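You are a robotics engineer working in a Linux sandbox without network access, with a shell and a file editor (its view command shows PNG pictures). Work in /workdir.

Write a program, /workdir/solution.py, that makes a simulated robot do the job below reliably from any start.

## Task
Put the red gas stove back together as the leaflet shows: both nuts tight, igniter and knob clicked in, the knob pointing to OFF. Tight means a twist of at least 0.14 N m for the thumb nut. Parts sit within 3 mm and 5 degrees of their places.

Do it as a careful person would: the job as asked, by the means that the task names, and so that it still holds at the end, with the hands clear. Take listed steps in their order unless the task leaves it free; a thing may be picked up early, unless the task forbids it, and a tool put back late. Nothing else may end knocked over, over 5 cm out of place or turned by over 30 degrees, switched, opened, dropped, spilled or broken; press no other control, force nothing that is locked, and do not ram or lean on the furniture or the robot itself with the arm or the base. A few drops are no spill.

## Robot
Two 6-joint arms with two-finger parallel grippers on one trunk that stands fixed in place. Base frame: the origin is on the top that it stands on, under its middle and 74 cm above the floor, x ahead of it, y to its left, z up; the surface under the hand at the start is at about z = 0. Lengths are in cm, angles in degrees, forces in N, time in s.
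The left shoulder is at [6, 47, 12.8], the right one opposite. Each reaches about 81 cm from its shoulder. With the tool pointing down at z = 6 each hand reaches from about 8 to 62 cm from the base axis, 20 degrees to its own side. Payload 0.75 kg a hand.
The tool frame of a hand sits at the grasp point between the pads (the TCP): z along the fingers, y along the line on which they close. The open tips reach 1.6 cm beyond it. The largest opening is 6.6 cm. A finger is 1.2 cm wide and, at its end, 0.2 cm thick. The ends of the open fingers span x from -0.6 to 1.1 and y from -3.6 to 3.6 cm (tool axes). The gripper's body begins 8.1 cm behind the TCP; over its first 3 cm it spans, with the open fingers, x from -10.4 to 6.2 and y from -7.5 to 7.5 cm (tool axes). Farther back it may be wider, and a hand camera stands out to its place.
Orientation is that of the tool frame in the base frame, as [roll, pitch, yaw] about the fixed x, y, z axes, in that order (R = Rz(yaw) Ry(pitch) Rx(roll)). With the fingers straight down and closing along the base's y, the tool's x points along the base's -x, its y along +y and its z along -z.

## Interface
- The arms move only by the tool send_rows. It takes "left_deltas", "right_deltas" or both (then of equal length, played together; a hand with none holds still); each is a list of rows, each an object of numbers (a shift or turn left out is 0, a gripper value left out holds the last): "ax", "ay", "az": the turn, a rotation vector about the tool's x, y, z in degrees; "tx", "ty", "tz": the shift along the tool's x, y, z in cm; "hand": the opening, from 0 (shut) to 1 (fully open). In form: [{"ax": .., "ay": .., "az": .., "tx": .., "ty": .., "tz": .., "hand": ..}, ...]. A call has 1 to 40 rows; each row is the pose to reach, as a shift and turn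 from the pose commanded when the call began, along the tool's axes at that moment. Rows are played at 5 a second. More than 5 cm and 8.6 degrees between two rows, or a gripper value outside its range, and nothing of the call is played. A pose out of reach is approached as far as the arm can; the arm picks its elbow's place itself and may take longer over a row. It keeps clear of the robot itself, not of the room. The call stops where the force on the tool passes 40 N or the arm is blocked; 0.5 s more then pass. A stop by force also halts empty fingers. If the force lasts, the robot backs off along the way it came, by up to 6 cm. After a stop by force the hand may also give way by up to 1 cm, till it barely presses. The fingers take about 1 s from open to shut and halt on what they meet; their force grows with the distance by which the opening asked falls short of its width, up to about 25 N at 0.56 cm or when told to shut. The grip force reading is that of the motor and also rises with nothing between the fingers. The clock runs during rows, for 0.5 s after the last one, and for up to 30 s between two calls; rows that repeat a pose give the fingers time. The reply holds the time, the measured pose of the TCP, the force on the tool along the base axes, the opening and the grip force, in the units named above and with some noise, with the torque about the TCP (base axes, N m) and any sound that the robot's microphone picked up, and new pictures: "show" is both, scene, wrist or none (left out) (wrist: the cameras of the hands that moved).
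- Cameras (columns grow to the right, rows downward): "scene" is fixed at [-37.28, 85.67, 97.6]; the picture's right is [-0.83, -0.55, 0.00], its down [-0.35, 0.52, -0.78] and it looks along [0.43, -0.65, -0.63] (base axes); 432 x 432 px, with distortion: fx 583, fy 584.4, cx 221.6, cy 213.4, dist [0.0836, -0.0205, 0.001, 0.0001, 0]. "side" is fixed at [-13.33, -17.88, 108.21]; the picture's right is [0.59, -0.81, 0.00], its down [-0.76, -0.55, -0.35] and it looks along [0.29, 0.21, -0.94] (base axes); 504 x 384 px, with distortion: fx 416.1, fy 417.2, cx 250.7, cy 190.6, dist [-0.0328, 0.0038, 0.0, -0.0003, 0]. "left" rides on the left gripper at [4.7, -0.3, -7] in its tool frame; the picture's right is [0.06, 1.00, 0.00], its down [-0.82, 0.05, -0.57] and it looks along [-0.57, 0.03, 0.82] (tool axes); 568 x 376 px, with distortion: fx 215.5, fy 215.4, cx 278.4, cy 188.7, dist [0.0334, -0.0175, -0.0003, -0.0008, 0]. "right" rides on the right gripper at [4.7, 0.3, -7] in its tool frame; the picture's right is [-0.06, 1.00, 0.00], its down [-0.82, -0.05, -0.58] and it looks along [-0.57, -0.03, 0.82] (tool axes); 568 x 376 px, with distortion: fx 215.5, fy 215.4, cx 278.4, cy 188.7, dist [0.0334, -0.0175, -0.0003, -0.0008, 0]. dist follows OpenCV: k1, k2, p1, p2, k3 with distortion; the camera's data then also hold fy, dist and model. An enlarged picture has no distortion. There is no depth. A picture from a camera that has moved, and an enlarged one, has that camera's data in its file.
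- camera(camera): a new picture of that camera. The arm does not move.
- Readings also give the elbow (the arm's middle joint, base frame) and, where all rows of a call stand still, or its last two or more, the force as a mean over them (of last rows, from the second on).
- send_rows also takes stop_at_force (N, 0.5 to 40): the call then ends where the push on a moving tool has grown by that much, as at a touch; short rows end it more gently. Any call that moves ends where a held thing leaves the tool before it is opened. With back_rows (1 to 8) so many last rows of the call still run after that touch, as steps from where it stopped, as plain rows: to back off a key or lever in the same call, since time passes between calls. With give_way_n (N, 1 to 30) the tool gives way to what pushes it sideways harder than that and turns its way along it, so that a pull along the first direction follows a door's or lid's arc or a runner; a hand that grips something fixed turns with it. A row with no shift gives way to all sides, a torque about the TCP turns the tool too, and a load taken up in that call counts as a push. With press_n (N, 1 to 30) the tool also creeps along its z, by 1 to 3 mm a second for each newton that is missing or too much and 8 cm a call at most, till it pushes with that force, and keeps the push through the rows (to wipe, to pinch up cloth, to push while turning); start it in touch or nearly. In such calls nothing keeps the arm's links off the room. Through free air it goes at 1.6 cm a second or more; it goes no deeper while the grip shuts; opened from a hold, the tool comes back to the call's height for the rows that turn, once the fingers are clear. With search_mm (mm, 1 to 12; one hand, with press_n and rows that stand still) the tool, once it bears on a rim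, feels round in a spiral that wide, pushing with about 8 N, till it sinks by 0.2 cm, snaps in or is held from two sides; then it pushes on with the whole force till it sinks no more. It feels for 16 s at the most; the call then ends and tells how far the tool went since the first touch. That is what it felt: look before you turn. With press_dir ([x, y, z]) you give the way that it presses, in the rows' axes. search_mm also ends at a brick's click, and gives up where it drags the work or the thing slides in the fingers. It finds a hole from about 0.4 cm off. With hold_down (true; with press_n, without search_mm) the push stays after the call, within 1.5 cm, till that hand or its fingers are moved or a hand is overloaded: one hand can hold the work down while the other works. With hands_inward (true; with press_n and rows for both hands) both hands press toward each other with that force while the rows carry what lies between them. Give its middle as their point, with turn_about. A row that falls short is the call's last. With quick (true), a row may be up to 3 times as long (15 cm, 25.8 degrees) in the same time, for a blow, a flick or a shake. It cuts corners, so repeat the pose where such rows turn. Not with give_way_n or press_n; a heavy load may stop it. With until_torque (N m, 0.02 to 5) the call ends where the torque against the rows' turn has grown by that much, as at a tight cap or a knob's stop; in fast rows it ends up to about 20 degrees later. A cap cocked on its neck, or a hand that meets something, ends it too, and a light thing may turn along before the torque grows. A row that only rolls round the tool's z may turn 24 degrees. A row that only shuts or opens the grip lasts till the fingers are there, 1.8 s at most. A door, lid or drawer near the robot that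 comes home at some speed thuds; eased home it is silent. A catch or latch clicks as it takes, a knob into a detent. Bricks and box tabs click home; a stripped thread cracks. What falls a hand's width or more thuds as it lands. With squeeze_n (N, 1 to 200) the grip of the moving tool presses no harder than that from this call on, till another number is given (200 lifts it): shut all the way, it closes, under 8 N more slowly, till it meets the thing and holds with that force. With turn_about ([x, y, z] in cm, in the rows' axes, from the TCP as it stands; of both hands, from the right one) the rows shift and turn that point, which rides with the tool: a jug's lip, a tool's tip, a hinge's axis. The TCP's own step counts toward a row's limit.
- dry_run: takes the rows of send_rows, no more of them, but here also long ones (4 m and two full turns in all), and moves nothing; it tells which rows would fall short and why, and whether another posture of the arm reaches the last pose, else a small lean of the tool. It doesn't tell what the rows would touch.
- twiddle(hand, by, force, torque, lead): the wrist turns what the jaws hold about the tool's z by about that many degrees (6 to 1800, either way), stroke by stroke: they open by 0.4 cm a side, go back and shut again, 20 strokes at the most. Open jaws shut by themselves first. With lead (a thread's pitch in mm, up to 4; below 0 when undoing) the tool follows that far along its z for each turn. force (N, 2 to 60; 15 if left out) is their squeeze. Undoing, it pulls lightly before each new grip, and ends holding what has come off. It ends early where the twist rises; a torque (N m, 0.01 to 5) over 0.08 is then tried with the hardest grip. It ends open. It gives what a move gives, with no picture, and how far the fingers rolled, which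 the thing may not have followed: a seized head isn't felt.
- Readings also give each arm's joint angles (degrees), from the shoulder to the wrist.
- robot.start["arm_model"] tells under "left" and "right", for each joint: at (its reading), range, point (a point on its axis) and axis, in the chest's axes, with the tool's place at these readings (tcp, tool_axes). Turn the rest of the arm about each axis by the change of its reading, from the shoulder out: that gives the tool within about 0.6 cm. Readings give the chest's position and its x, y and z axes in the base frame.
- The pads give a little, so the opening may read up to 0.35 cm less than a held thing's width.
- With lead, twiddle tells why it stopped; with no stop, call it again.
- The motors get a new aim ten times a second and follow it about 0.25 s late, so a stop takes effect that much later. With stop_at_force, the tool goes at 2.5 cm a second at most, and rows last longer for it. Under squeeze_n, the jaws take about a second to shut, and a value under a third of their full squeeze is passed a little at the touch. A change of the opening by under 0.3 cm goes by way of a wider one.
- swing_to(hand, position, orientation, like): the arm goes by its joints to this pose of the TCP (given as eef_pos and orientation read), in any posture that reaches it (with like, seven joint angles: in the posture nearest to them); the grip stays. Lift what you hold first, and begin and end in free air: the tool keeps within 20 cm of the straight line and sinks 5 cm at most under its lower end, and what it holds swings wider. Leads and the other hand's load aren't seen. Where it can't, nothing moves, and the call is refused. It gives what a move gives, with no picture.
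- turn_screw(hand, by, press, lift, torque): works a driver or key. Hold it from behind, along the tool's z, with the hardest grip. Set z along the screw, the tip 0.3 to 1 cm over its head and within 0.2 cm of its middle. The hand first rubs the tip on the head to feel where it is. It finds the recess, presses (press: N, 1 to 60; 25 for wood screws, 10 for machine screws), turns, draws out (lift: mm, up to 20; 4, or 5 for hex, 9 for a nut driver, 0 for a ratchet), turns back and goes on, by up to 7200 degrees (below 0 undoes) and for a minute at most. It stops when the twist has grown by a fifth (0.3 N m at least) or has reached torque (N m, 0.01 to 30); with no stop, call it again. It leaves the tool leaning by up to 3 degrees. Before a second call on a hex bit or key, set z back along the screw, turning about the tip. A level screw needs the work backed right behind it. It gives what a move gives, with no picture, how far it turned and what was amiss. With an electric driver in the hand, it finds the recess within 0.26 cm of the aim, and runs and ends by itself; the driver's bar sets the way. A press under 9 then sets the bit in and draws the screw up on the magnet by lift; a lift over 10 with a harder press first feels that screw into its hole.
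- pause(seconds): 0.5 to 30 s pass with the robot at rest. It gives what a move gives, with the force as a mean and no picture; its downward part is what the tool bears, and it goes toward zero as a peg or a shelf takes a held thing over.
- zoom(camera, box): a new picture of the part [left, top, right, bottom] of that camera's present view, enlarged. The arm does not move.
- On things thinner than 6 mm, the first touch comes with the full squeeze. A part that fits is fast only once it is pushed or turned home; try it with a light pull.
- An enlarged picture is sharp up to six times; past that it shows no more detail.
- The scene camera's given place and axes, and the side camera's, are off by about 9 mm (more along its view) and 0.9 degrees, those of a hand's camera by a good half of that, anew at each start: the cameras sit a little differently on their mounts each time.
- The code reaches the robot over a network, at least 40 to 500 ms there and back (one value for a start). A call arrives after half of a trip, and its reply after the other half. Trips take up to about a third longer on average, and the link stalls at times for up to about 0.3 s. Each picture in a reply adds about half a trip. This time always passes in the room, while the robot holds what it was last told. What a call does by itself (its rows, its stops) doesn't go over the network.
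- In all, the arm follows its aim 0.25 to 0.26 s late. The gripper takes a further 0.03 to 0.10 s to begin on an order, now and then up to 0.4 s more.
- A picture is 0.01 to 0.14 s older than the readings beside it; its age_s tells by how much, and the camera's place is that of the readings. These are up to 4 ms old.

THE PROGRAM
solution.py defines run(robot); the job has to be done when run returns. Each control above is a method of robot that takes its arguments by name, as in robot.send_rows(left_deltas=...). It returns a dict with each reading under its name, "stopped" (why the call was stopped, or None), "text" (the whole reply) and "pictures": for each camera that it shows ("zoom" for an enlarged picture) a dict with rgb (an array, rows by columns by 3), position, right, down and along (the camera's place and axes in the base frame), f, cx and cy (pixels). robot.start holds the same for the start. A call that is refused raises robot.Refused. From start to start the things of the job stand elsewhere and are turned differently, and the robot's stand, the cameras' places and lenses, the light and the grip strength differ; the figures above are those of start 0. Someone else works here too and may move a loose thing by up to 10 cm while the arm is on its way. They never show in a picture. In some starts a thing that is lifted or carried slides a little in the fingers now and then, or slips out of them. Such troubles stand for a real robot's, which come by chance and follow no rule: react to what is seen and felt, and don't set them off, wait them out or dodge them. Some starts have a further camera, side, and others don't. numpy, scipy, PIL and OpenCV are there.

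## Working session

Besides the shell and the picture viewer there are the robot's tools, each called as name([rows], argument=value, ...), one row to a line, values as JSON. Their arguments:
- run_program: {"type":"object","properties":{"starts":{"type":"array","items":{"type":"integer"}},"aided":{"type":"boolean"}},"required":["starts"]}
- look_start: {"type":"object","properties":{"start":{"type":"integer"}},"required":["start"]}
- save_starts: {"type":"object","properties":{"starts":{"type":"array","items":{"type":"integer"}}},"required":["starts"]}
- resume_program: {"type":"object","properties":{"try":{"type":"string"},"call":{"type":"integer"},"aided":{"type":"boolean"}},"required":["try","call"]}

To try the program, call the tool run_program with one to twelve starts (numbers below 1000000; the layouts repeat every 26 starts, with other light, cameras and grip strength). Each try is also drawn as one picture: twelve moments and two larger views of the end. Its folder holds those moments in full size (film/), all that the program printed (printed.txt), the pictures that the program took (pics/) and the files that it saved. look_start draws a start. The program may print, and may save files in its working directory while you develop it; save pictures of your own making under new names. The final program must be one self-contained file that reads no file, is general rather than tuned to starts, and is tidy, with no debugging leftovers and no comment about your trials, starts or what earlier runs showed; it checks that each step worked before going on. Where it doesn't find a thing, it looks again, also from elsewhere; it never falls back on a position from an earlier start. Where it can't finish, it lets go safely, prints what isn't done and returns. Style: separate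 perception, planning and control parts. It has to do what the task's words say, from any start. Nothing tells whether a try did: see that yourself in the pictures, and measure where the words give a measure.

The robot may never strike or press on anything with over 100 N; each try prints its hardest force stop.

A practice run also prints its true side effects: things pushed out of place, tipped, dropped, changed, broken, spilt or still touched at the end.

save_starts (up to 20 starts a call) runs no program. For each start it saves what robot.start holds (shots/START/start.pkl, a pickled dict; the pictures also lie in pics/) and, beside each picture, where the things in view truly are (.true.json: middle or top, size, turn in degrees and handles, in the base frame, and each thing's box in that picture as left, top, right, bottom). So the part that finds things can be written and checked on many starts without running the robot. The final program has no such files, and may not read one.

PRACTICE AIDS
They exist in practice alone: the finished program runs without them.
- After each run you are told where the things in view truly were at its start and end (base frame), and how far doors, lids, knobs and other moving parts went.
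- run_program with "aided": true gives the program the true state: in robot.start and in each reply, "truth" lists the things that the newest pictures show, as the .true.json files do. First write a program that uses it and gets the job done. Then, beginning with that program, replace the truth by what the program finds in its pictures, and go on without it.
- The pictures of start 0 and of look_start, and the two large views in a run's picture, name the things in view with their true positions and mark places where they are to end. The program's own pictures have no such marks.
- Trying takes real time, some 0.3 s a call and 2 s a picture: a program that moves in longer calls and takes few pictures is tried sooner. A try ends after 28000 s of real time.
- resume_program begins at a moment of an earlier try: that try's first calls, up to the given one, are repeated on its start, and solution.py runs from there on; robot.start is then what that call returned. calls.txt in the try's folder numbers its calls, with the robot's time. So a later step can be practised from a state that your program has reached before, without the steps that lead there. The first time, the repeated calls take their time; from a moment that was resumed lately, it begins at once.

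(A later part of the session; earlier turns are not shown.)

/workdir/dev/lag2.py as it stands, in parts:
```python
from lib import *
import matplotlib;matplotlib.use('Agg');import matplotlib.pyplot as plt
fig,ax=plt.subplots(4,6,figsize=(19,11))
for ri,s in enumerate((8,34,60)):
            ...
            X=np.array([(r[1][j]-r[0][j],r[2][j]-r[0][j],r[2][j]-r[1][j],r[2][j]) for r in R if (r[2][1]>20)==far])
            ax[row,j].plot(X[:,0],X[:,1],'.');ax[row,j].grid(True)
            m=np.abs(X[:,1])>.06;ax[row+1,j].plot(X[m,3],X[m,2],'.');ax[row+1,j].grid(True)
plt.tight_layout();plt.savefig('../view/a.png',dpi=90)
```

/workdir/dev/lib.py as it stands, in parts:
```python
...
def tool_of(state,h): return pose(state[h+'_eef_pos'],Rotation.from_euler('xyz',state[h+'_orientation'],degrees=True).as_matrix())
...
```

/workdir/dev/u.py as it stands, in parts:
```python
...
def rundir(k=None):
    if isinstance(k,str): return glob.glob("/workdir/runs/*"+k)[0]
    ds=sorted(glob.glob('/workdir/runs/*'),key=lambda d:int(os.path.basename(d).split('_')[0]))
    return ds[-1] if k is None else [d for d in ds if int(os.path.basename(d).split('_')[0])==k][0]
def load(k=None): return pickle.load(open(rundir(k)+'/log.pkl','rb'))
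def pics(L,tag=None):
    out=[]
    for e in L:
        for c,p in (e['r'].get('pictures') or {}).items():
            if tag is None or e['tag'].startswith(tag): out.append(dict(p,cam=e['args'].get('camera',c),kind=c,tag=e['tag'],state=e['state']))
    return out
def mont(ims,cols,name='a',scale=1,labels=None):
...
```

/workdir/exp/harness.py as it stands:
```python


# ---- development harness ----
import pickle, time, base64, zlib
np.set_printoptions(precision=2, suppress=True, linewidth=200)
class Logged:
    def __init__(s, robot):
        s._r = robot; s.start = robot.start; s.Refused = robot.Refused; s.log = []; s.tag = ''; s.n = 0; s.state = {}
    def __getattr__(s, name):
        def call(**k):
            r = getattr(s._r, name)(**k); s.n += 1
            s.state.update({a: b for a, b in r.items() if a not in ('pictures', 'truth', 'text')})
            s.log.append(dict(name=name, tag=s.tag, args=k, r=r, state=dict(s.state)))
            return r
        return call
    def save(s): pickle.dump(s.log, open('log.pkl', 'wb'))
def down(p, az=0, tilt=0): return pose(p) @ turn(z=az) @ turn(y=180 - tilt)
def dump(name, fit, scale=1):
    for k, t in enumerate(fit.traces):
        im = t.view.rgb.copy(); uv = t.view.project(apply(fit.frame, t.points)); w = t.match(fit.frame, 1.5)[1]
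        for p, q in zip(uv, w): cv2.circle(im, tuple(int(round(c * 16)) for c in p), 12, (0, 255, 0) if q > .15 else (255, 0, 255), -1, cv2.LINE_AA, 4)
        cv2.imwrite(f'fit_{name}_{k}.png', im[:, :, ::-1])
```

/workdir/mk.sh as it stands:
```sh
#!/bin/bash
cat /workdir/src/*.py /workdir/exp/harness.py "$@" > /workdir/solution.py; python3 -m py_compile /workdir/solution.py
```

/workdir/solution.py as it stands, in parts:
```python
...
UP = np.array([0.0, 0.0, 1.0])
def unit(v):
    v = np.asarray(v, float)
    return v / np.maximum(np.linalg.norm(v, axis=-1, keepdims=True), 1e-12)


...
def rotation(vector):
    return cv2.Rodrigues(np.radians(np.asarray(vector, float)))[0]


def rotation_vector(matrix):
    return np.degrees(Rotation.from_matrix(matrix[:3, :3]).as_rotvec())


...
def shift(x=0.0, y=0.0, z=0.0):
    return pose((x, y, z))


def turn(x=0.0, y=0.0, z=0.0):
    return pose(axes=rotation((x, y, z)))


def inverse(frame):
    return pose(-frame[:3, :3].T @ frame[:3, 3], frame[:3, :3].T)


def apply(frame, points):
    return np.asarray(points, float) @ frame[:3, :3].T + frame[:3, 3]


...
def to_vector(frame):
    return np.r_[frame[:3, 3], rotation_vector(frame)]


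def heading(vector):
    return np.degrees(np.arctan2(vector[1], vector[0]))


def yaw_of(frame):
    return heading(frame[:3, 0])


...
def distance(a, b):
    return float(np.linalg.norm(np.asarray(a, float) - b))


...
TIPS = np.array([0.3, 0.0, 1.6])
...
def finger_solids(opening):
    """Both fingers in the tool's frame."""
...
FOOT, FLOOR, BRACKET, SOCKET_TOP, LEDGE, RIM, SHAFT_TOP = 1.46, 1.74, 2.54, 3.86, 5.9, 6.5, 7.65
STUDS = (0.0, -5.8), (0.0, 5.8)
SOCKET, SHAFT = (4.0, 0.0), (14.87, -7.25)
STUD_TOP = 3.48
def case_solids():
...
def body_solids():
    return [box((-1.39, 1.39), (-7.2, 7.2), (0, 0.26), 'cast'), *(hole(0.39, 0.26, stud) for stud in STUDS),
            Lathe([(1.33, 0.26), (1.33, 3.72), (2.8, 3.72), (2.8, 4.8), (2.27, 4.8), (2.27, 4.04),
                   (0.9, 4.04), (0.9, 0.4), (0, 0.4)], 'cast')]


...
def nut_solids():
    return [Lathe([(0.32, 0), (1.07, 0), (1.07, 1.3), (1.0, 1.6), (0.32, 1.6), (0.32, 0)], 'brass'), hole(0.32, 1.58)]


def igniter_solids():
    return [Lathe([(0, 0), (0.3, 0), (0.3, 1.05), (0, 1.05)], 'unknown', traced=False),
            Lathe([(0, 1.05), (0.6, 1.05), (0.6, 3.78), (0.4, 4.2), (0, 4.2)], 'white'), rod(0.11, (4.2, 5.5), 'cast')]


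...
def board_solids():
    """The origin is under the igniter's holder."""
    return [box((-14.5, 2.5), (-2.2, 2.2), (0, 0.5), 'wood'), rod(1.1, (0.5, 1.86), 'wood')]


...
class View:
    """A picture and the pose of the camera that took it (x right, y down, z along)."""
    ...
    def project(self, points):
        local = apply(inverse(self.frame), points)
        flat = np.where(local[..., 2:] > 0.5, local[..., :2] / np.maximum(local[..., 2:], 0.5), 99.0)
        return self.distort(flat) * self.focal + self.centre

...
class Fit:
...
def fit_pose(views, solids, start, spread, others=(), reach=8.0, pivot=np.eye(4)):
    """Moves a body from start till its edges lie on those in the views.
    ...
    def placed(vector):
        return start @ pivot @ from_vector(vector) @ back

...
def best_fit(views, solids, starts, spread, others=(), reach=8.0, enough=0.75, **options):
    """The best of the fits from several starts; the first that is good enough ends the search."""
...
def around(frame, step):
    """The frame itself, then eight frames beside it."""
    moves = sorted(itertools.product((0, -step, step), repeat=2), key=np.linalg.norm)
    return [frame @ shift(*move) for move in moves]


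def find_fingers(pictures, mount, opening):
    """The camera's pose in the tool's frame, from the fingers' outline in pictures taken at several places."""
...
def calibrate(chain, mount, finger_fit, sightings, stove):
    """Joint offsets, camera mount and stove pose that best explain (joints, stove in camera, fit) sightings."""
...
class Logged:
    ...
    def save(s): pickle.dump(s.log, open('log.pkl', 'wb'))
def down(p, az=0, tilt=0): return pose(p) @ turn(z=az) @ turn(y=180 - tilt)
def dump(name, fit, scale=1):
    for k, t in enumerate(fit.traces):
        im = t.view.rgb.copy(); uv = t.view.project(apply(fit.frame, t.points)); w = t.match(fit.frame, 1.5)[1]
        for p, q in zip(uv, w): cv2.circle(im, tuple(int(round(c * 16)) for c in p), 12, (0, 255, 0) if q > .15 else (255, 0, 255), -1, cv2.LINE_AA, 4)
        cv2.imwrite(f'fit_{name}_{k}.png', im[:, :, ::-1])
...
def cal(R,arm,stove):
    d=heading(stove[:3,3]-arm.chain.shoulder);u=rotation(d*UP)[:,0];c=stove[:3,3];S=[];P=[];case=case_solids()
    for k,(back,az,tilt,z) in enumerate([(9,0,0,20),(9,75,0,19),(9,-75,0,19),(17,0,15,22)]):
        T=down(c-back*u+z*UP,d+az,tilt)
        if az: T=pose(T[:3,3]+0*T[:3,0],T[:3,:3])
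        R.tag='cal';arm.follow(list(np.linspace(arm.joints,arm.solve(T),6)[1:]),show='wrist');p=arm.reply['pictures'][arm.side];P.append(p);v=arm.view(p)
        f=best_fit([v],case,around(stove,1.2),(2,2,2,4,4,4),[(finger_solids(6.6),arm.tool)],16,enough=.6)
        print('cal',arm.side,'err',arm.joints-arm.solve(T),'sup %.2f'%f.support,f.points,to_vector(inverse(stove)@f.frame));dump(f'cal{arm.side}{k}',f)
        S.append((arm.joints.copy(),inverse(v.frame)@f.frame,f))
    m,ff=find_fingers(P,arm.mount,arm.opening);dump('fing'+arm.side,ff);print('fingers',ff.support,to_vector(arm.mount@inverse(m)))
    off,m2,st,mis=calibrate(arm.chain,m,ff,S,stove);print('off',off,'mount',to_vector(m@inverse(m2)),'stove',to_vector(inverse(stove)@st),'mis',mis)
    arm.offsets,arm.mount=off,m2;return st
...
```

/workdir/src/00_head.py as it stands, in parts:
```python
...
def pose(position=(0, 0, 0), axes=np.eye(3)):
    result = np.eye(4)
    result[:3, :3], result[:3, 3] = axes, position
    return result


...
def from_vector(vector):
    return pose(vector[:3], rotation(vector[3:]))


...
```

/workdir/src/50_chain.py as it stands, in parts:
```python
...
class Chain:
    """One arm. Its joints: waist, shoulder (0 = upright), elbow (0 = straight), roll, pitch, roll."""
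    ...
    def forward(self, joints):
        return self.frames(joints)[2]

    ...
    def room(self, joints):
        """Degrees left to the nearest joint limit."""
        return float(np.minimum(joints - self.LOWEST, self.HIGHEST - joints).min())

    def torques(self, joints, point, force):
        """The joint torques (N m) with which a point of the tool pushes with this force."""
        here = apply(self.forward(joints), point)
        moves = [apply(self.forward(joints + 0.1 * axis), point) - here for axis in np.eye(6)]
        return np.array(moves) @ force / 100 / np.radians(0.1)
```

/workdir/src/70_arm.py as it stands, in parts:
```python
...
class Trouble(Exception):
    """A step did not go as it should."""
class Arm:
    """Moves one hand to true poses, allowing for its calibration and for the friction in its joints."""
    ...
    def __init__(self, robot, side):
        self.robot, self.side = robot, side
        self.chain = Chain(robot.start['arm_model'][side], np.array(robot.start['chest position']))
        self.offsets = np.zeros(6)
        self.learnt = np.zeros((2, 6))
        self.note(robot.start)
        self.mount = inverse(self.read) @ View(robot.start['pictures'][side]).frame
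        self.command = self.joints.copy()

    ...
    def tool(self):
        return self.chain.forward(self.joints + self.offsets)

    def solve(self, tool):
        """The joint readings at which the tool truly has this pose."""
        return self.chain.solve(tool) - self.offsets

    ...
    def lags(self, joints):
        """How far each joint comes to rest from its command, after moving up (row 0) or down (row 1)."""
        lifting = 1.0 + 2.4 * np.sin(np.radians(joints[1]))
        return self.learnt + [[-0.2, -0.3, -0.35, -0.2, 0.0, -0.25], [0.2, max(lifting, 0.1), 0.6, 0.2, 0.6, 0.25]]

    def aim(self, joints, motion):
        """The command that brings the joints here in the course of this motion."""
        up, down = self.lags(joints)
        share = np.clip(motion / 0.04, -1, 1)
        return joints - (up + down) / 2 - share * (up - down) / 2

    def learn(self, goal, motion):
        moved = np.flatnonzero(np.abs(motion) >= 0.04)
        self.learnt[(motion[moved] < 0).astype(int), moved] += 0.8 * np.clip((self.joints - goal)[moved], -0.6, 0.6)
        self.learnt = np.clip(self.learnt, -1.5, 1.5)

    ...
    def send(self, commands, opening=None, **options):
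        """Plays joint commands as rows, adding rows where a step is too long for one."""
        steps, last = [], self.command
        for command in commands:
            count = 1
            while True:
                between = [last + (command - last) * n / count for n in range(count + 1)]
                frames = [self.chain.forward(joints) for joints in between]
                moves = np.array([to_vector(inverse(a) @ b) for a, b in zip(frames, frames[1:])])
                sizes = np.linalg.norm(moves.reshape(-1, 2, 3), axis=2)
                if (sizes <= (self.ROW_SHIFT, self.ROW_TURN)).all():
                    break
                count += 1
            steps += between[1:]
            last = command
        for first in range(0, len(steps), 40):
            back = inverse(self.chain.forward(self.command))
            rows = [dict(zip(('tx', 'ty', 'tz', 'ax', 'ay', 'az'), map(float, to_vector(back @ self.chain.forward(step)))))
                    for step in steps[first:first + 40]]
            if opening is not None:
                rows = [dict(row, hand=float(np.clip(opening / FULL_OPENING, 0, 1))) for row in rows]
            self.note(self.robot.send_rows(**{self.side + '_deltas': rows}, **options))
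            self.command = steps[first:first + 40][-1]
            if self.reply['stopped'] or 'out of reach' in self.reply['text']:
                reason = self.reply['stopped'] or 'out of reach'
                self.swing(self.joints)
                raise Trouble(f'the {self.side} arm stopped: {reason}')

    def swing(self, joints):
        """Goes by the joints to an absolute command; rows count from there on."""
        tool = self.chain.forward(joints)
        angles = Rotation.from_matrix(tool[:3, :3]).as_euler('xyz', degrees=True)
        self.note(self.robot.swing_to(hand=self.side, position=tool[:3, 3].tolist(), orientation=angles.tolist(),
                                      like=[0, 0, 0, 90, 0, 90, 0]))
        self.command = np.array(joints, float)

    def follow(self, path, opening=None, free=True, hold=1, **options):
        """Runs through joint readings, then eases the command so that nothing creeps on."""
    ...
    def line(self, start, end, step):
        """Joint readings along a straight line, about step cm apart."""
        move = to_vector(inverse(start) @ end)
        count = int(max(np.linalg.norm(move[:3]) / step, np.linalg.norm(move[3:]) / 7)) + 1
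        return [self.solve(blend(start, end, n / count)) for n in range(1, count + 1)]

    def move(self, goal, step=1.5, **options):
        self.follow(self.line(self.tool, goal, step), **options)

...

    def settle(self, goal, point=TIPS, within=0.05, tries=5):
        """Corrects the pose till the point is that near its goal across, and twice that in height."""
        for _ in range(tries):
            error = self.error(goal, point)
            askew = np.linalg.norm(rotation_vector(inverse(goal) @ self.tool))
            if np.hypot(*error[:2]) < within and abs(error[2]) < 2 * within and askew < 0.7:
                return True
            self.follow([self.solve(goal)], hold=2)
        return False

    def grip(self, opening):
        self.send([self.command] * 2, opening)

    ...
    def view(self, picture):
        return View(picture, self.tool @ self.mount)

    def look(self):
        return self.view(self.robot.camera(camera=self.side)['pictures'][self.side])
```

View /workdir/view/a.png

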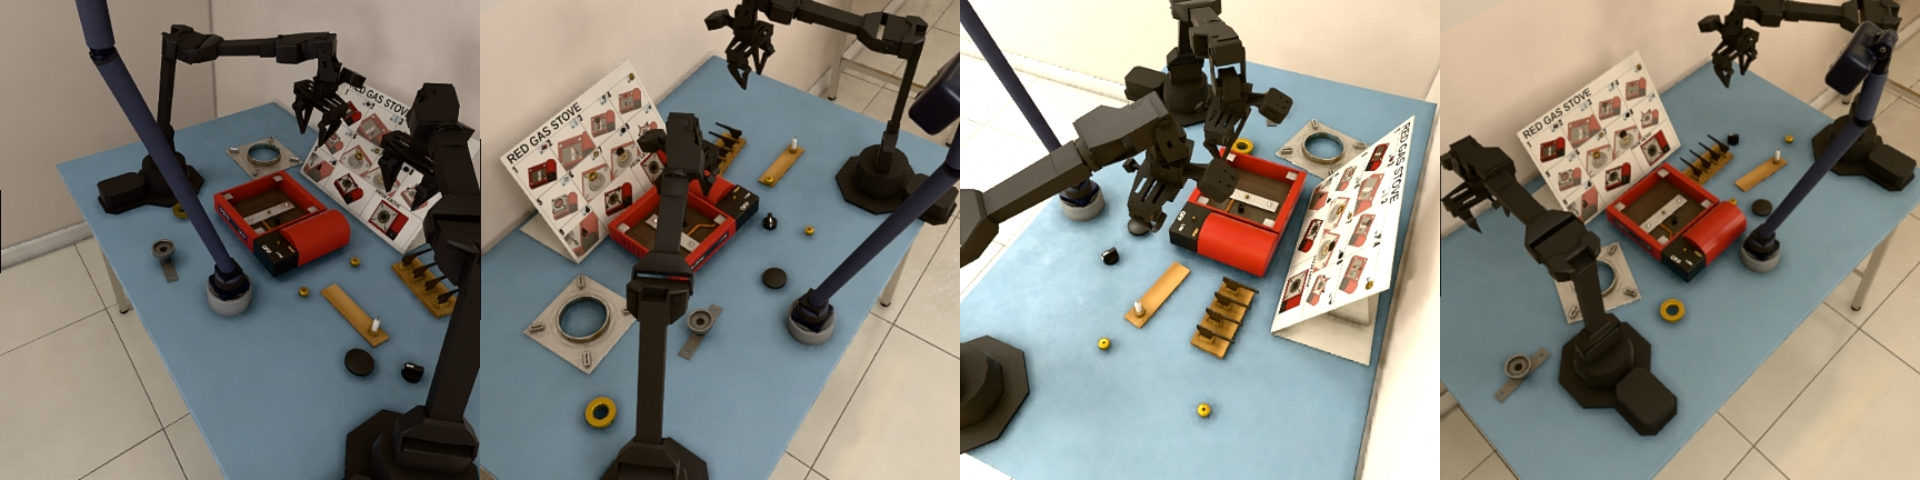

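```bash
cd /workdir/dev; cat >> u.py <<'E'
def scatter(sets,size=(300,250),title=''):
    im=np.full((size[1],size[0],3),255,np.uint8);A=np.concatenate([np.array(s).reshape(-1,2) for s in sets]);lo,hi=A.min(0)-1e-3,A.max(0)+1e-3
    f=lambda p:(int(10+(p[0]-lo[0])/(hi[0]-lo[0])*(size[0]-20)),int(size[1]-10-(p[1]-lo[1])/(hi[1]-lo[1])*(size[1]-35)))
    cv2.line(im,f((lo[0],0)),f((hi[0],0)),(200,200,200));cv2.line(im,f((0,lo[1])),f((0,hi[1])),(200,200,200))
    for s,c in zip(sets,[(255,0,0),(0,160,0),(0,0,255),(200,120,0),(150,0,150),(0,150,150)]):
        for p in np.array(s).reshape(-1,2): cv2.circle(im,f(p),2,c,-1)
    cv2.putText(im,'%s x %.2f..%.2f y %.2f..%.2f'%(title,lo[0],hi[0],lo[1],hi[1]),(3,13),0,.42,(0,0,0));cv2.rectangle(im,(0,0),size,(0,0,0));return im
E
python3 - <<'E'
s=open('lag2.py').read()
s=s.replace("import matplotlib;matplotlib.use('Agg');import matplotlib.pyplot as plt\nfig,ax=plt.subplots(4,6,figsize=(19,11))","ax=[[[] for j in range(6)] for i in range(4)]")
s=s.replace("ax[row,j].plot(X[:,0],X[:,1],'.');ax[row,j].grid(True)","ax[row][j].append(X[:,:2])").replace("ax[row+1,j].plot(X[m,3],X[m,2],'.');ax[row+1,j].grid(True)","ax[row+1][j].append(X[m][:,[3,2]])")
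s=s.replace("plt.tight_layout();plt.savefig('../view/a.png',dpi=90)","mont([scatter(ax[i][j],title='j%d'%(j+1)) for i in range(3) for j in range(6)],6)")
open('lag2.py','w').write(s)
E
python3 lag2.py
```

```text
(no output)
```

View /workdir/view/a.png

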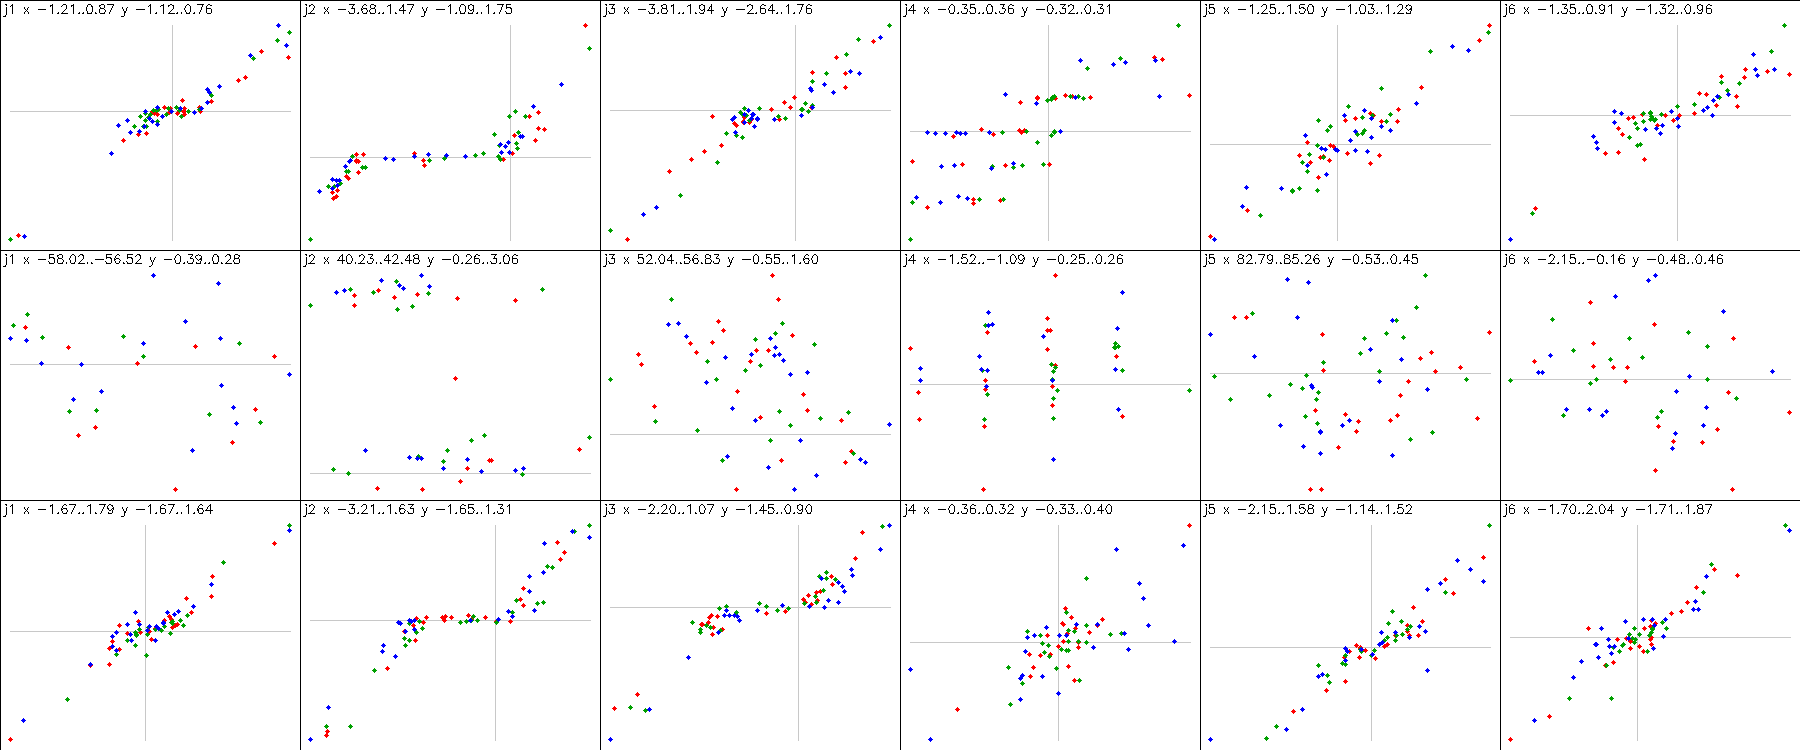

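```bash
cd /workdir/dev; cat > lag3.py <<'E'
from lib import *
np.set_printoptions(precision=2)
s=8
L=load('009_start%d'%s);st=pickle.load(open('../shots/%d/start.pkl'%s,'rb'));c=Chain(st['arm_model']['left'],np.array(st['chest position']))
cmd=None;prev=None;n=0;D=[]
for e in L:
    a=e['args']
    if e['name']=='swing_to' and a['hand']=='left': cmd=pose(a['position'],Rotation.from_euler('xyz',a['orientation'],degrees=True).as_matrix())
    q=c.solve(tool_of(e['state'],'left'));j=np.array(e['state']['left_joint angles'])[[0,1,3,4,5,6]]*[-1,1,1,-1,1,-1]+[0,11.31,-11.31,0,0,0]
    if e['tag']=='settle':
        D.append(q-j)
        if 'left_deltas' in a:
            Q=[c.solve(cmd@from_vector([r[k] for k in('tx','ty','tz','ax','ay','az')])) for r in a['left_deltas']]
            if n<26: print(len(Q),'push',Q[-2]-prev,'relax',Q[-1]-prev,'moved',j-prev)
        elif n<26: print('pause moved',j-prev)
        n+=1
    if 'left_deltas' in a: cmd=cmd@from_vector([a['left_deltas'][-1][k] for k in('tx','ty','tz','ax','ay','az')])
    prev=j
print(np.mean(D[:40],0),np.std(D[:40],0));p=[p for p in pics(L)][-1];print(p['position'],list(p['right']),p['age_s']);print(L[40]['r']['text'])
E
python3 lag3.py
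```

```text
4 push [-0.07  0.46 -2.13  0.34  0.38 -0.29] relax [-0.04 -1.23 -1.5   0.21  0.38 -0.01] moved [ 0.   0.4 -1.1  0.1  0.4  0. ]
4 push [-0.16 -3.31 -0.38  0.28  0.04 -0.39] relax [-0.09 -1.7  -0.4   0.13  0.01 -0.07] moved [-0.1 -0.5  0.   0.2 -0.1  0. ]
4 push [-0.14  0.42 -0.92 -0.23  0.28 -0.47] relax [-0.03 -1.05 -0.4  -0.14  0.18 -0.11] moved [-0.2  0.6  0.   0.   0.3 -0.2]
pause moved [ 0.1 -0.1 -0.1  0.   0.   0. ]
4 push [ 0.02 -1.57 -1.18 -0.35 -0.21  0.38] relax [ 0.03 -1.41 -0.55 -0.2  -0.18  0.05] moved [ 0.   0.  -0.4 -0.1 -0.1  0. ]
4 push [ 0.05 -0.02  0.49 -0.3  -0.13  0.12] relax [ 0.03 -1.41 -0.06 -0.12 -0.09  0.06] moved [ 0.   0.2  0.9 -0.2 -0.2  0. ]
4 push [ 0.05 -2.99 -1.5   0.25  0.15 -0.08] relax [ 0.03 -1.68 -1.19  0.14  0.11  0.06] moved [ 0.  -0.2 -0.7  0.2  0.2  0. ]
pause moved [0.  0.  0.  0.1 0.  0. ]
7 push [ 0.04  0.07  1.35 -0.27 -1.9   0.12] relax [ 0.03 -1.21  1.08 -0.18 -1.9   0.06] moved [ 0.   0.3  1.2  0.  -1.6  0. ]
6 push [ 0.04 -3.01 -1.9  -0.27  1.45 -0.  ] relax [ 0.03 -1.73 -1.51 -0.18  1.4   0.06] moved [ 0.1 -0.4 -1.  -0.2  1.4  0.1]
4 push [ 0.63 -2.82  1.06  0.11 -0.9   0.91] relax [ 0.55 -1.6   0.64  0.03 -0.79  0.58] moved [ 0.5  0.   0.4  0.1 -0.7  0.5]
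4 push [ 0.07 -2.93  1.14 -0.14 -0.09  0.48] relax [ 0.06 -1.66  0.48 -0.09 -0.09  0.11] moved [ 0.  -0.1  1.   0.  -0.1  0.4]
4 push [ 0.07 -2.97 -1.19 -0.18  0.03 -0.65] relax [ 0.06 -1.62 -0.59 -0.11  0.01 -0.41] moved [ 0.1 -0.1 -0.4  0.   0.1 -0.5]
pause moved [0.  0.  0.  0.  0.  0.1]
4 push [-1.16 -1.89 -0.99 -0.22  0.38 -1.22] relax [-1.08 -1.59 -0.42 -0.13  0.27 -1.02] moved [-1.1 -0.1 -0.1 -0.1  0.1 -1. ]
4 push [-0.06 -2.8  -0.14  0.06  0.4   0.18] relax [ 0.01 -1.49 -0.32 -0.01  0.24 -0.  ] moved [ 0.   0.   0.   0.1 -0.1  0.2]
4 push [-0.08 -1.62 -0.88 -0.18  0.8  -0.39] relax [ 0.01 -1.49 -0.32 -0.14  0.48 -0.2 ] moved [ 0.   0.  -0.2 -0.2  0.6  0. ]
pause moved [ 0.   0.  -0.1  0.   0.   0. ]
7 push [-0.04  0.07  2.04  0.11 -2.18 -0.52] relax [-0.01 -1.24  1.52  0.12 -1.96 -0.27] moved [ 0.   0.4  1.8  0.1 -2.  -0.3]
7 push [-0.04 -3.21 -2.29  0.02  2.01  0.28] relax [-0.01 -1.94 -1.83  0.02  1.78  0.1 ] moved [ 0.  -0.4 -1.4  0.   1.7  0.2]
4 push [-0.35 -3.27  1.64  0.01 -1.24 -0.52] relax [-0.24 -2.03  1.11  0.02 -1.   -0.37] moved [-0.2 -0.4  1.3  0.1 -0.9 -0.2]
4 push [-0.17 -2.82 -0.15 -0.07 -0.39 -0.46] relax [-0.06 -1.65 -0.19 -0.1  -0.12 -0.24] moved [-0.1  0.   0.   0.  -0.1 -0.4]
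4 push [-0.08 -2.9   0.34 -0.11 -0.35  0.38] relax [ 0.04 -1.65 -0.19 -0.12 -0.05  0.25] moved [ 0.   0.   0.  -0.1 -0.1  0.4]
pause moved [ 0.  -0.1  0.1  0.   0.   0. ]
4 push [ 0.57  0.4  -2.52 -0.03  1.35  0.23] relax [ 0.43 -0.88 -1.94 -0.    1.07  0.17] moved [ 0.3  0.2 -1.2  0.1  1.   0.3]
4 push [ 0.33  0.58 -1.68 -0.07 -0.1  -0.17] relax [ 0.16 -0.89 -0.92 -0.12  0.06 -0.14] moved [ 0.1  0.4 -0.2  0.  -0.2 -0.1]
[ 0.01 -0.08  0.07  0.   -0.01 -0.03] [0.04 0.05 0.06 0.02 0.05 0.04]
[20.37 24.2  27.23] [np.float64(0.8056), np.float64(0.5923), np.float64(-0.0154)] 0.028
time_s: 95.4
left_eef_pos: [32.44, 4.52, 11.54]
left_orientation: [-178.8, 0.0, 124.0]
left_ft_force: [-1.0, 3.8, -3.2]
left_wrist_torque: [-0.21, -0.04, 0.02]
left_width: 6.58
left_grasp_force: 0.1
left_joint angles: [57.6, 30.3, 0.0, 67.6, 1.3, 82.0, 1.4]
left_elbow: [16.51, 29.71, 35.31]
right_eef_pos: [31.35, -52.88, 22.12]
right_orientation: [179.4, 0.5, 164.9]
right_ft_force: [0.9, 0.4, 0.8]
right_wrist_torque: [-0.04, 0.0, -0.02]
right_width: 6.6
right_grasp_force: 0.0
right_joint angles: [-13.5, -19.0, 0.0, 111.0, 0.6, 87.6, 1.6]
right_elbow: [2.06, -45.82, 42.95]
left joints allow a turn about the tool's z of: [170.0, -170.0]
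chest position: [-0.01, -0.0, 12.78]
chest axes: [[1.0, 0.0, 0.0], [0.0, 1.0, 0.0], [0.0, 0.0, 1.0]]
```

```bash
cd /workdir
python3 - <<'E'
s=open('/workdir/src/70_arm.py').read()
s=s.replace('''        return self.learnt + [[-0.2, -0.3, -0.35, -0.2, 0.0, -0.25], [0.2, max(lifting, 0.1), 0.6, 0.2, 0.6, 0.25]]''',
'''        return self.learnt + [[-0.15, -0.05, -0.1, -0.08, -0.25, -0.12], [0.15, max(lifting, 0.1), 0.8, 0.08, 0.25, 0.12]]''').replace("lifting = 1.0 + 2.4","lifting = 1.35 + 2.2")
s=s.replace('''+= 0.8 * np.clip((self.joints - goal)[moved], -0.6, 0.6)''','''+= 0.35 * np.clip((self.joints - goal)[moved], -0.6, 0.6)''')
s=s.replace('''            if self.reply['stopped'] or 'out of reach' in self.reply['text']:
                reason = self.reply['stopped'] or 'out of reach'
                self.swing(self.joints)
                raise Trouble(f'the {self.side} arm stopped: {reason}')''','''            if 'commanded pose is now the measured one' in self.reply['text']:
                self.command = self.joints.copy()
                raise Trouble(f"the {self.side} arm {self.reply['stopped']}")
            if self.reply['stopped'] or 'out of reach' in self.reply['text']:
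                reason = self.reply['stopped'] or 'out of reach'
                self.swing(self.joints)
                raise Trouble(f'the {self.side} arm stopped: {reason}')''')
a=s.index("    def settle(");b=s.index("    def grip(")
s=s[:a]+'''    def nudged(self, joints, point, move, which):
        """Joint readings that shift a point of the tool as nearly by move as the chosen joints can."""
        slopes = self.chain.slopes(joints + self.offsets, point)[:len(move), which]
        result = joints.copy()
        result[which] += np.linalg.lstsq(slopes, move, rcond=None)[0]
        return result

    def settle(self, goal, point=TIPS, within=0.05, height=0.12, tries=6, **options):
        """Corrects the pose till the point is that near its goal across and in height.

        Small errors are taken out by the wrist alone, which sticks least.
        """
        for _ in range(tries):
            error = self.error(goal, point)
            aside, askew = np.hypot(*error[:2]), np.linalg.norm(rotation_vector(inverse(goal) @ self.tool))
            if askew > 1.2 or aside > 0.3 or abs(error[2]) > 0.5:
                joints = self.solve(goal)
            elif abs(error[2]) > height:
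                joints = self.nudged(self.joints, point, -error, [1, 3, 4])
            elif aside > within:
                joints = self.nudged(self.joints, point, -error[:2], [3, 4])
            else:
                return True
            self.follow([joints], hold=2, **options)
        return False

    def stroke(self, rise, point=TIPS, free=True, **options):
        """A short upright move by the shoulder, with the wrist keeping the point in line."""
        count = int(abs(rise) / 0.25) + 1
        self.follow([self.nudged(self.joints, point, rise * n / count * UP, [1, 3, 4]) for n in range(1, count + 1)],
                    free=free, **options)

    def press(self, force, point=TIPS, **options):
        """Bears down with about this force for a moment; tells how far the point sank."""
        start, before = self.joints.copy(), apply(self.tool, point)[2]
        push = self.chain.slopes(start + self.offsets, point).T @ (-force * UP) / 100 / np.radians(1) / self.STIFFNESS
        base = self.aim(start, np.array([0, 1, 1, 0, 0, 0]))
        self.send([base + share * push for share in (0.3, 0.65, 1, 1, 1)] + [base], **options)
        return before - apply(self.tool, point)[2]

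'''+s[b:]
s+='''
    def zoom(self, point, size):
        """An enlarged view of about size cm round a point."""
        whole = self.view(self.robot.start['pictures'][self.side] if self.sample is None else self.sample)
        half = np.minimum(whole.focal[0] * size / 2 / distance(point, whole.frame[:3, 3]) * whole.size / whole.size[1],
                          whole.size / 2)
        middle = np.clip(whole.project(point), half, whole.size - half)
        box = [int(value) for value in np.r_[middle - half, middle + half]]
        return self.view(self.robot.zoom(camera=self.side, box=box)['pictures']['zoom'])
'''
s=s.replace("self.robot.start['pictures'][self.side] if self.sample is None else self.sample","self.robot.start['pictures'][self.side]")
open('/workdir/src/70_arm.py','w').write(s)
s=open('/workdir/src/50_chain.py').read()
a=s.index("    def torques(")
s=s[:a]+'''    def slopes(self, joints, point):
        """How a point of the tool shifts for each degree of each joint (3 x 6)."""
        here = apply(self.forward(joints), point)
        return np.array([apply(self.forward(joints + 0.1 * axis), point) - here for axis in np.eye(6)]).T / 0.1
'''
open('/workdir/src/50_chain.py','w').write(s)
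E
cat > exp/proto.py <<'E'
STOVE8=shift(33,.2)@turn(z=-90)@shift(-4.7)
PAD=np.array([.3,0,1.1])
def grasp(point,az=0,tilt=0): return down(point,az,tilt)@pose(-PAD)
def up(T,h): return shift(z=h)@T
def cal(R,arm,stove):
    d=heading(stove[:3,3]-arm.chain.shoulder);u=rotation(d*UP)[:,0];c=stove[:3,3];S=[];P=[];case=case_solids()
    for k,(back,az,tilt,z) in enumerate([(9,0,0,20),(9,75,0,19),(9,-75,0,19)]):
        T=down(c-back*u+z*UP,d+az,tilt)
        R.tag='cal';arm.follow(list(np.linspace(arm.joints,arm.solve(T),6)[1:]),show='wrist');p=arm.reply['pictures'][arm.side];P.append(p);v=arm.view(p)
        f=best_fit([v],case,around(stove,1.2),(2,2,2,4,4,4),[(finger_solids(6.6),arm.tool)],16,enough=.6)
        S.append((arm.joints.copy(),inverse(v.frame)@f.frame,f))
    m,ff=find_fingers(P,arm.mount,arm.opening)
    off,m2,st,mis=calibrate(arm.chain,m,ff,S,stove);print('fing %.2f'%ff.support,'off',off,'mis',mis)
    arm.offsets,arm.mount=off,m2;return st
def travel(a,T,safe=17,**k):
    def high(T):
        H=up(T,max(0,safe-T[2,3]));u=unit((H[:3,3]-a.chain.shoulder)*[1,1,0])
        while a.chain.room(a.chain.solve(H))<2: H=pose(-.5*u)@H
        return H
    A,B=high(a.tool),high(T);path=a.line(a.tool,A,3)+list(np.linspace(a.solve(A),a.solve(B),6)[1:])+a.line(B,T,3)
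    a.follow(path,**k)
def park(arm):
    s=1 if arm.side=='left' else -1
    travel(arm,down(arm.chain.shoulder*[1,1,0]+[25,6*s,22],14*s))
def hand(a): return (finger_solids(a.opening),a.tool)
def shown(a): return a.view(a.reply['pictures'][a.side])
N=[0]
def rep(name,f,ref):
    N[0]+=1;dump('%03d_%s'%(N[0],name),f);print(' ',N[0],name,'sup %.2f'%f.support,f.points,to_vector(inverse(ref)@f.frame))
def pick(R,a,name,solids,W,G,gape,above,extra=(),yaw=8,size=6,lift=3):
    R.tag='pick_'+name;print('PICK',name,R.n)
    travel(a,up(W@G,above),opening=gape,show='wrist')
    O=lambda W:[hand(a)]+[(s,W@T) for s,T in extra]
    f=best_fit([shown(a)],solids,around(W,.5),(.6,.6,.1,.3,.3,yaw),O(W),8);rep(name,f,W)
    W=pose((*f.frame[:2,3],W[2,3]),rotation(yaw_of(f.frame)*UP))
    a.move(W@G,.8);ok=a.settle(W@G,PAD,.08);print('  settled',ok,a.error(W@G,PAD))
    f=fit_pose([a.zoom(W[:3,3]+.5*(apply(W@G,PAD)-W[:3,3]),size)],solids,W,(.2,.2,.1,.3,.3,min(yaw,2)),O(W),10);rep(name+'_pre',f,W);H=inverse(a.tool)@f.frame
    a.grip(0);print('  width',a.opening,a.grip_force,to_vector(H@G))
    a.move(up(a.tool,lift),.4,free=False);print('  lifted',a.opening,a.reply['stopped'])
    return inhand(R,a,name,solids,H,size,yaw=min(yaw,5))
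def inhand(R,a,name,solids,H,size,others=(),yaw=5):
    W=a.tool@H;P=pose(apply(inverse(H),PAD))
    f=fit_pose([a.zoom((W[:3,3]+apply(a.tool,PAD))/2,size)],solids,W,(.2,.2,.15,3,3,yaw),[hand(a),*others],12,pivot=P);rep(name+'_held',f,W)
    return inverse(a.tool)@f.frame
def showside(R,a,name,where):
    R.tag='show_'+name;T0=a.tool
    for k,roll in enumerate((0,90)):
        T=down(where,heading(np.array(where)-a.chain.shoulder),60)@turn(z=roll)
        a.follow(list(np.linspace(a.joints,a.solve(T),6)[1:])) if k else travel(a,T)
        v=View(R.start['pictures']['side']);u=v.project(apply(a.tool,(0,0,1.5)));R.zoom(camera='side',box=[int(x) for x in (u[0]-42,u[1]-32,u[0]+42,u[1]+32)])
def sounds(a): return [l for l in a.reply['text'].split('\n') if 'sound' in l or 'heard' in l or 'click' in l]
def insert(R,a,name,solids,H,stove,placed,seat,lead,depth,size,force=0,spin=True):
    """seat: part pose in the stove frame; lead: leading point in the part frame; depth: how far it goes in from first meeting"""
    R.tag='put_'+name;print('PUT',name,R.n);case=case_solids()
    goal=lambda h:up(stove@seat,h)@inverse(H)
    travel(a,goal(depth+2.5),show='wrist')
    for h in(depth+.3,depth+.3):
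        f=fit_pose([shown(a) if a.reply.get('pictures') else a.look()],case,stove,(.3,.3,.2,.5,.5,1),[hand(a),(solids,a.tool@H)]+[(s,stove@T) for s,T in placed],6);rep('stove',f,stove);stove=f.frame
        H=inhand(R,a,name,solids,H,size,[(case,stove)])
        pt=apply(H,lead)
        if np.linalg.norm(a.error(goal(h),pt))>.5: a.move(goal(h),.8)
        ok=a.settle(goal(h),pt,.04);print('  settled',ok,a.error(goal(h),pt))
    a.stroke(-.7,pt,free=False);print('  stroke',a.error(goal(depth),pt),a.reply['left_ft_force' if a.side=='left' else 'right_ft_force'],sounds(a))
    for k in range(6):
        e=a.error(goal(0),pt)[2];a.stroke(-min(max(e,0)+.15,.6),pt,free=False);e2=a.error(goal(0),pt);print('  more',e2,a.reply[a.side+'_ft_force'],sounds(a))
        if e-e2[2]<.1: break
    for F in force or ():
        a.press(F,pt);print('  press',F,a.error(goal(0),pt),a.reply[a.side+'_ft_force'],sounds(a))
    a.look()
    return stove
def release(R,a,gape):
    a.grip(gape);a.move(up(a.tool,4),.6,show='wrist');print('  released',sounds(a))
def setup(R):
    A={h:Arm(R,h) for h in('left','right')}
    for h,a in A.items(): a.swing(a.solve(down(a.chain.shoulder*[1,1,0]+[25,0,25],0)))
    st={}
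    for h in('left','right'):
        st[h]=cal(R,A[h],STOVE8)
        if h=='left': park(A[h])
    return A['left'],A['right'],st
def radial(a,p): return heading(np.array(p)[:2]-a.chain.shoulder[:2])
E
cat > exp/e6.py <<'E'
def run(robot):
    R=Logged(robot)
    try:
        l,r,st=setup(R);placed=[]
        S=igniter_solids();W=shift(30.8,-32.4,.8)@turn(z=radial(r,(30.8,-32.4)));G=grasp((0,0,2.5))
        H=pick(R,r,'ign',S,W,G,3.5,4.3,[(board_solids(),shift(z=-.8)@turn(z=-106-yaw_of(W)))],yaw=.01,size=7)
        showside(R,r,'ign',(30,-30,24));H=inhand(R,r,'ign',S,H,7,yaw=.01)
        seat=shift(*SOCKET,SOCKET_TOP-1.05)@turn(z=radial(r,apply(st['right'],(*SOCKET,0)))+90)
        st['right']=insert(R,r,'ign',S,H,st['right'],placed,seat,(0,0,0),1.05,7,(5,10,15,20));release(R,r,3.5);placed.append((S,seat));park(r)
        S=body_solids();W=shift(15.5,29.5)@turn(z=28);G=grasp((0,0,4.),-90)
        H=pick(R,l,'body',S,W,G,6.6,2.5,size=14)
        seat=shift(z=BRACKET)@turn(z=180)
        st['left']=insert(R,l,'body',S,H,st['left'],placed,seat,(0,0,0),.94,14);release(R,l,6.6);placed.append((S,seat));park(l)
        S=nut_solids();W=shift(19.9,-43.4)@turn(z=radial(r,(19.9,-43.4)));G=grasp((0,0,.95))
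        H=pick(R,r,'nut',S,W,G,3.6,2.5,yaw=.01,size=4.5)
        showside(R,r,'nut',(30,-30,24));H=inhand(R,r,'nut',S,H,4.5,yaw=.01)
        seat=shift(*STUDS[0],STUD_TOP-.2)@turn(z=90)
        st['right']=insert(R,r,'nut',S,H,st['right'],placed,seat,(0,0,0),.2,4.5)
        pickle.dump(([(a.offsets,a.mount,a.learnt,a.command) for a in(l,r)],st,H),open('state.pkl','wb'));print('END',R.n)
    finally: R.save()
E
./mk.sh exp/proto.py exp/e6.py
```

```text
(no output)
```

run_program(starts=[8])

```text
start 8: the program ran to its end; ended at 209 s after 108 calls; force stops 0; side effects: gs nut1 is still touched; picture: runs/010_start8/film.png
truly, at the start (base frame, cm): red stove case middle [33.0, 0.2, 4.3], turned -90.0 degrees; burner body middle [15.5, 29.5, 2.4], turned 28.0 degrees; drip plate middle [38.9, 30.2, 1.0], turned -6.0 degrees; flame ring middle [14.8, 3.3, 0.9], turned -76.0 degrees; burner cap middle [10.6, -10.0, 0.8], turned 152.0 degrees; pan prong middle [44.1, -19.5, 3.4], turned 177.0 degrees; pan prong middle [43.9, -23.5, 3.4], turned 177.0 degrees; pan prong middle [43.8, -27.5, 3.4], turned 177.0 degrees; pan prong middle [43.6, -31.5, 3.4], turned 177.0 degrees; igniter middle [30.8, -32.4, 3.6], turned -106.0 degrees; stove knob middle [13.9, -20.9, 1.4], turned -149.0 degrees; thumb nut middle [48.1, -6.2, 0.8], turned 138.0 degrees; thumb nut middle [19.9, -43.4, 0.8], turned -5.0 degrees; parts board middle [32.5, -26.7, 1.0], turned -106.0 degrees; prong rack middle [42.9, -25.5, 1.2], turned -93.0 degrees
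truly, at the end (base frame, cm): red stove case middle [33.1, 0.0, 4.3], turned -90.0 degrees; burner body middle [33.0, 4.7, 5.0], turned 90.0 degrees; drip plate middle [38.9, 30.2, 1.0], turned -6.0 degrees; flame ring middle [14.8, 3.3, 0.9], turned -76.0 degrees; burner cap middle [10.6, -10.0, 0.8], turned 152.0 degrees; pan prong middle [44.1, -19.5, 3.4], turned 177.0 degrees; pan prong middle [43.9, -23.5, 3.4], turned 177.0 degrees; pan prong middle [43.8, -27.5, 3.4], turned 177.0 degrees; pan prong middle [43.6, -31.5, 3.4], turned 177.0 degrees; igniter middle [33.1, 0.7, 5.7], turned -81.0 degrees; stove knob middle [13.9, -20.9, 1.4], turned -149.0 degrees; thumb nut middle [48.1, -6.2, 0.8], turned 138.0 degrees; thumb nut middle [27.3, 4.7, 4.3], turned -26.0 degrees; parts board middle [32.5, -26.6, 1.0], turned -106.0 degrees; prong rack middle [42.9, -25.5, 1.2], turned -93.0 degrees; leaflet middle [62.9, 0.0, 13.3], turned -90.0 degrees
06 -0.14 -0.26  0.2 ]
  lifted 1.06 None
  3 ign_held sup 0.43 162 [-0.01  0.04  0.03 -0.06 -0.37 -0.  ]
  4 ign_held sup 0.55 163 [ 0.    0.01 -0.01  0.15  0.09 -0.  ]
PUT ign 20
  5 stove sup 0.72 597 [-0.05 -0.05  0.07  0.02  0.08 -0.01]
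  6 ign_held sup 0.61 163 [-0.01 -0.01 -0.03 -0.18  0.18  0.01]
  settled False [0.09 0.1  0.09]
  7 stove sup 0.68 573 [-0.01  0.02  0.02 -0.14  0.09  0.02]
  8 ign_held sup 0.61 163 [-0.   -0.   -0.01 -0.02  0.12  0.  ]
  settled True [ 0.   -0.01  0.11]
  stroke [0.1  0.11 0.08] [0.7, 1.2, 0.2] []
  more [0.08 0.12 1.  ] [-4.4, -6.0, -0.4] []
  more [0.08 0.14 0.96] [-8.7, -14.2, -3.0] []
  press 5 [ 0.01 -0.01  0.34] [-0.6, -1.8, 0.5] []
  press 10 [-0.   -0.01  0.02] [-6.9, -11.7, -1.2] ['heard: snap']
  press 15 [-0.   -0.02  0.01] [-6.8, -10.3, 2.1] []
  press 20 [-0.04 -0.07 -0.22] [3.3, 5.7, 7.6] []
  released []
PICK body 47
  9 body sup 0.93 184 [-0.01  0.08  0.02 -0.01  0.04 -1.55]
  settled True [-0.   -0.04  0.05]
  10 body_pre sup 0.83 277 [ 0.01 -0.05  0.08 -0.05  0.02 -0.01]
  width 5.56 32.6 [-0.01  0.04 -0.02  0.19  0.08 -0.1 ]
  lifted 5.56 None
  11 body_held sup 0.84 277 [-0.   -0.01 -0.01 -0.1  -0.11  0.06]
PUT body 53
  12 stove sup 0.74 293 [-0.24  0.19  0.1  -0.15 -0.02 -0.01]
  13 body_held sup 0.79 277 [-0.    0.    0.02  0.03 -0.02 -0.04]
  settled False [-0.04 -0.04 -0.06]
  14 stove sup 0.69 294 [-0.01  0.07 -0.01  0.05 -0.08  0.01]
  15 body_held sup 0.83 277 [-0.   -0.01 -0.01 -0.17  0.03 -0.13]
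  settled True [ 0.01 -0.01  0.03]
  stroke [-0.06  0.05 -0.51] [-4.6, 7.9, -4.2] []
  more [-0.08  0.04  0.09] [1.5, -2.0, 3.3] []
  more [-0.09  0.07  0.1 ] [-5.7, 7.7, -3.1] []
  released []
PICK nut 75
  16 nut sup 0.74 77 [-0.14  0.08  0.06 -0.02 -0.01 -0.  ]
  settled True [ 0.04 -0.02  0.1 ]
  17 nut_pre sup 0.40 310 [ 0.06 -0.02 -0.    0.04  0.07 -0.  ]
  width 2.11 32.5 [-0.03  0.01  0.11 -0.09  0.35  0.  ]
  lifted 2.11 None
  18 nut_held sup 0.43 308 [ 0.18 -0.06 -0.17 -1.76 -2.95 -0.  ]
  19 nut_held sup 0.37 308 [ 0.07 -0.02  0.01 -0.71 -2.7  -0.  ]
PUT nut 88
  20 stove sup 0.59 330 [ 0.4  -0.03  0.   -0.31 -0.11 -0.22]
  21 nut_held sup 0.46 310 [-0.01  0.    0.01 -0.02 -0.69 -0.  ]
  settled False [ 0.01  0.01 -0.06]
  22 stove sup 0.85 227 [ 0.1   0.04 -0.05  0.08 -0.28  0.01]
  23 nut_held sup 0.36 308 [-0.07  0.01 -0.06  0.03  3.21  0.05]
  settled False [ 0.02 -0.05 -0.  ]
  stroke [ 0.12  0.01 -0.39] [2.4, 5.2, -3.7] []
  more [ 0.11 -0.02 -0.17] [-0.2, 0.3, -2.3] []
END 108
```

```bash
cd /workdir/dev; cat > sh.py <<'E'
from u import *
d=rundir(sys.argv[1]);out=[];lab=[]
for a in sys.argv[3:]:
    if a.startswith('t:'):
        for p in pics(load(sys.argv[1]),a[2:].rstrip('!')):
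            if not a.endswith('!') or p['cam'] in('side','scene'): out.append(p['rgb']);lab.append(p['tag'])
    else:
        for f in sorted(glob.glob(d+'/'+a)): out.append(cv2.imread(f)[:,:,::-1]);lab.append(os.path.basename(f)[:-4])
cols=int(sys.argv[2]);mont(out,cols,'a',scale=min(1,1750/cols/max(i.shape[1] for i in out)),labels=lab)
E
python3 sh.py 010_start8 4 't:show!' 'fit_002*' 'fit_007*' 'fit_008*' 'fit_014*' 'fit_015*' 'fit_017*' 'fit_022*' 'fit_023*'
```

```text
(no output)
```

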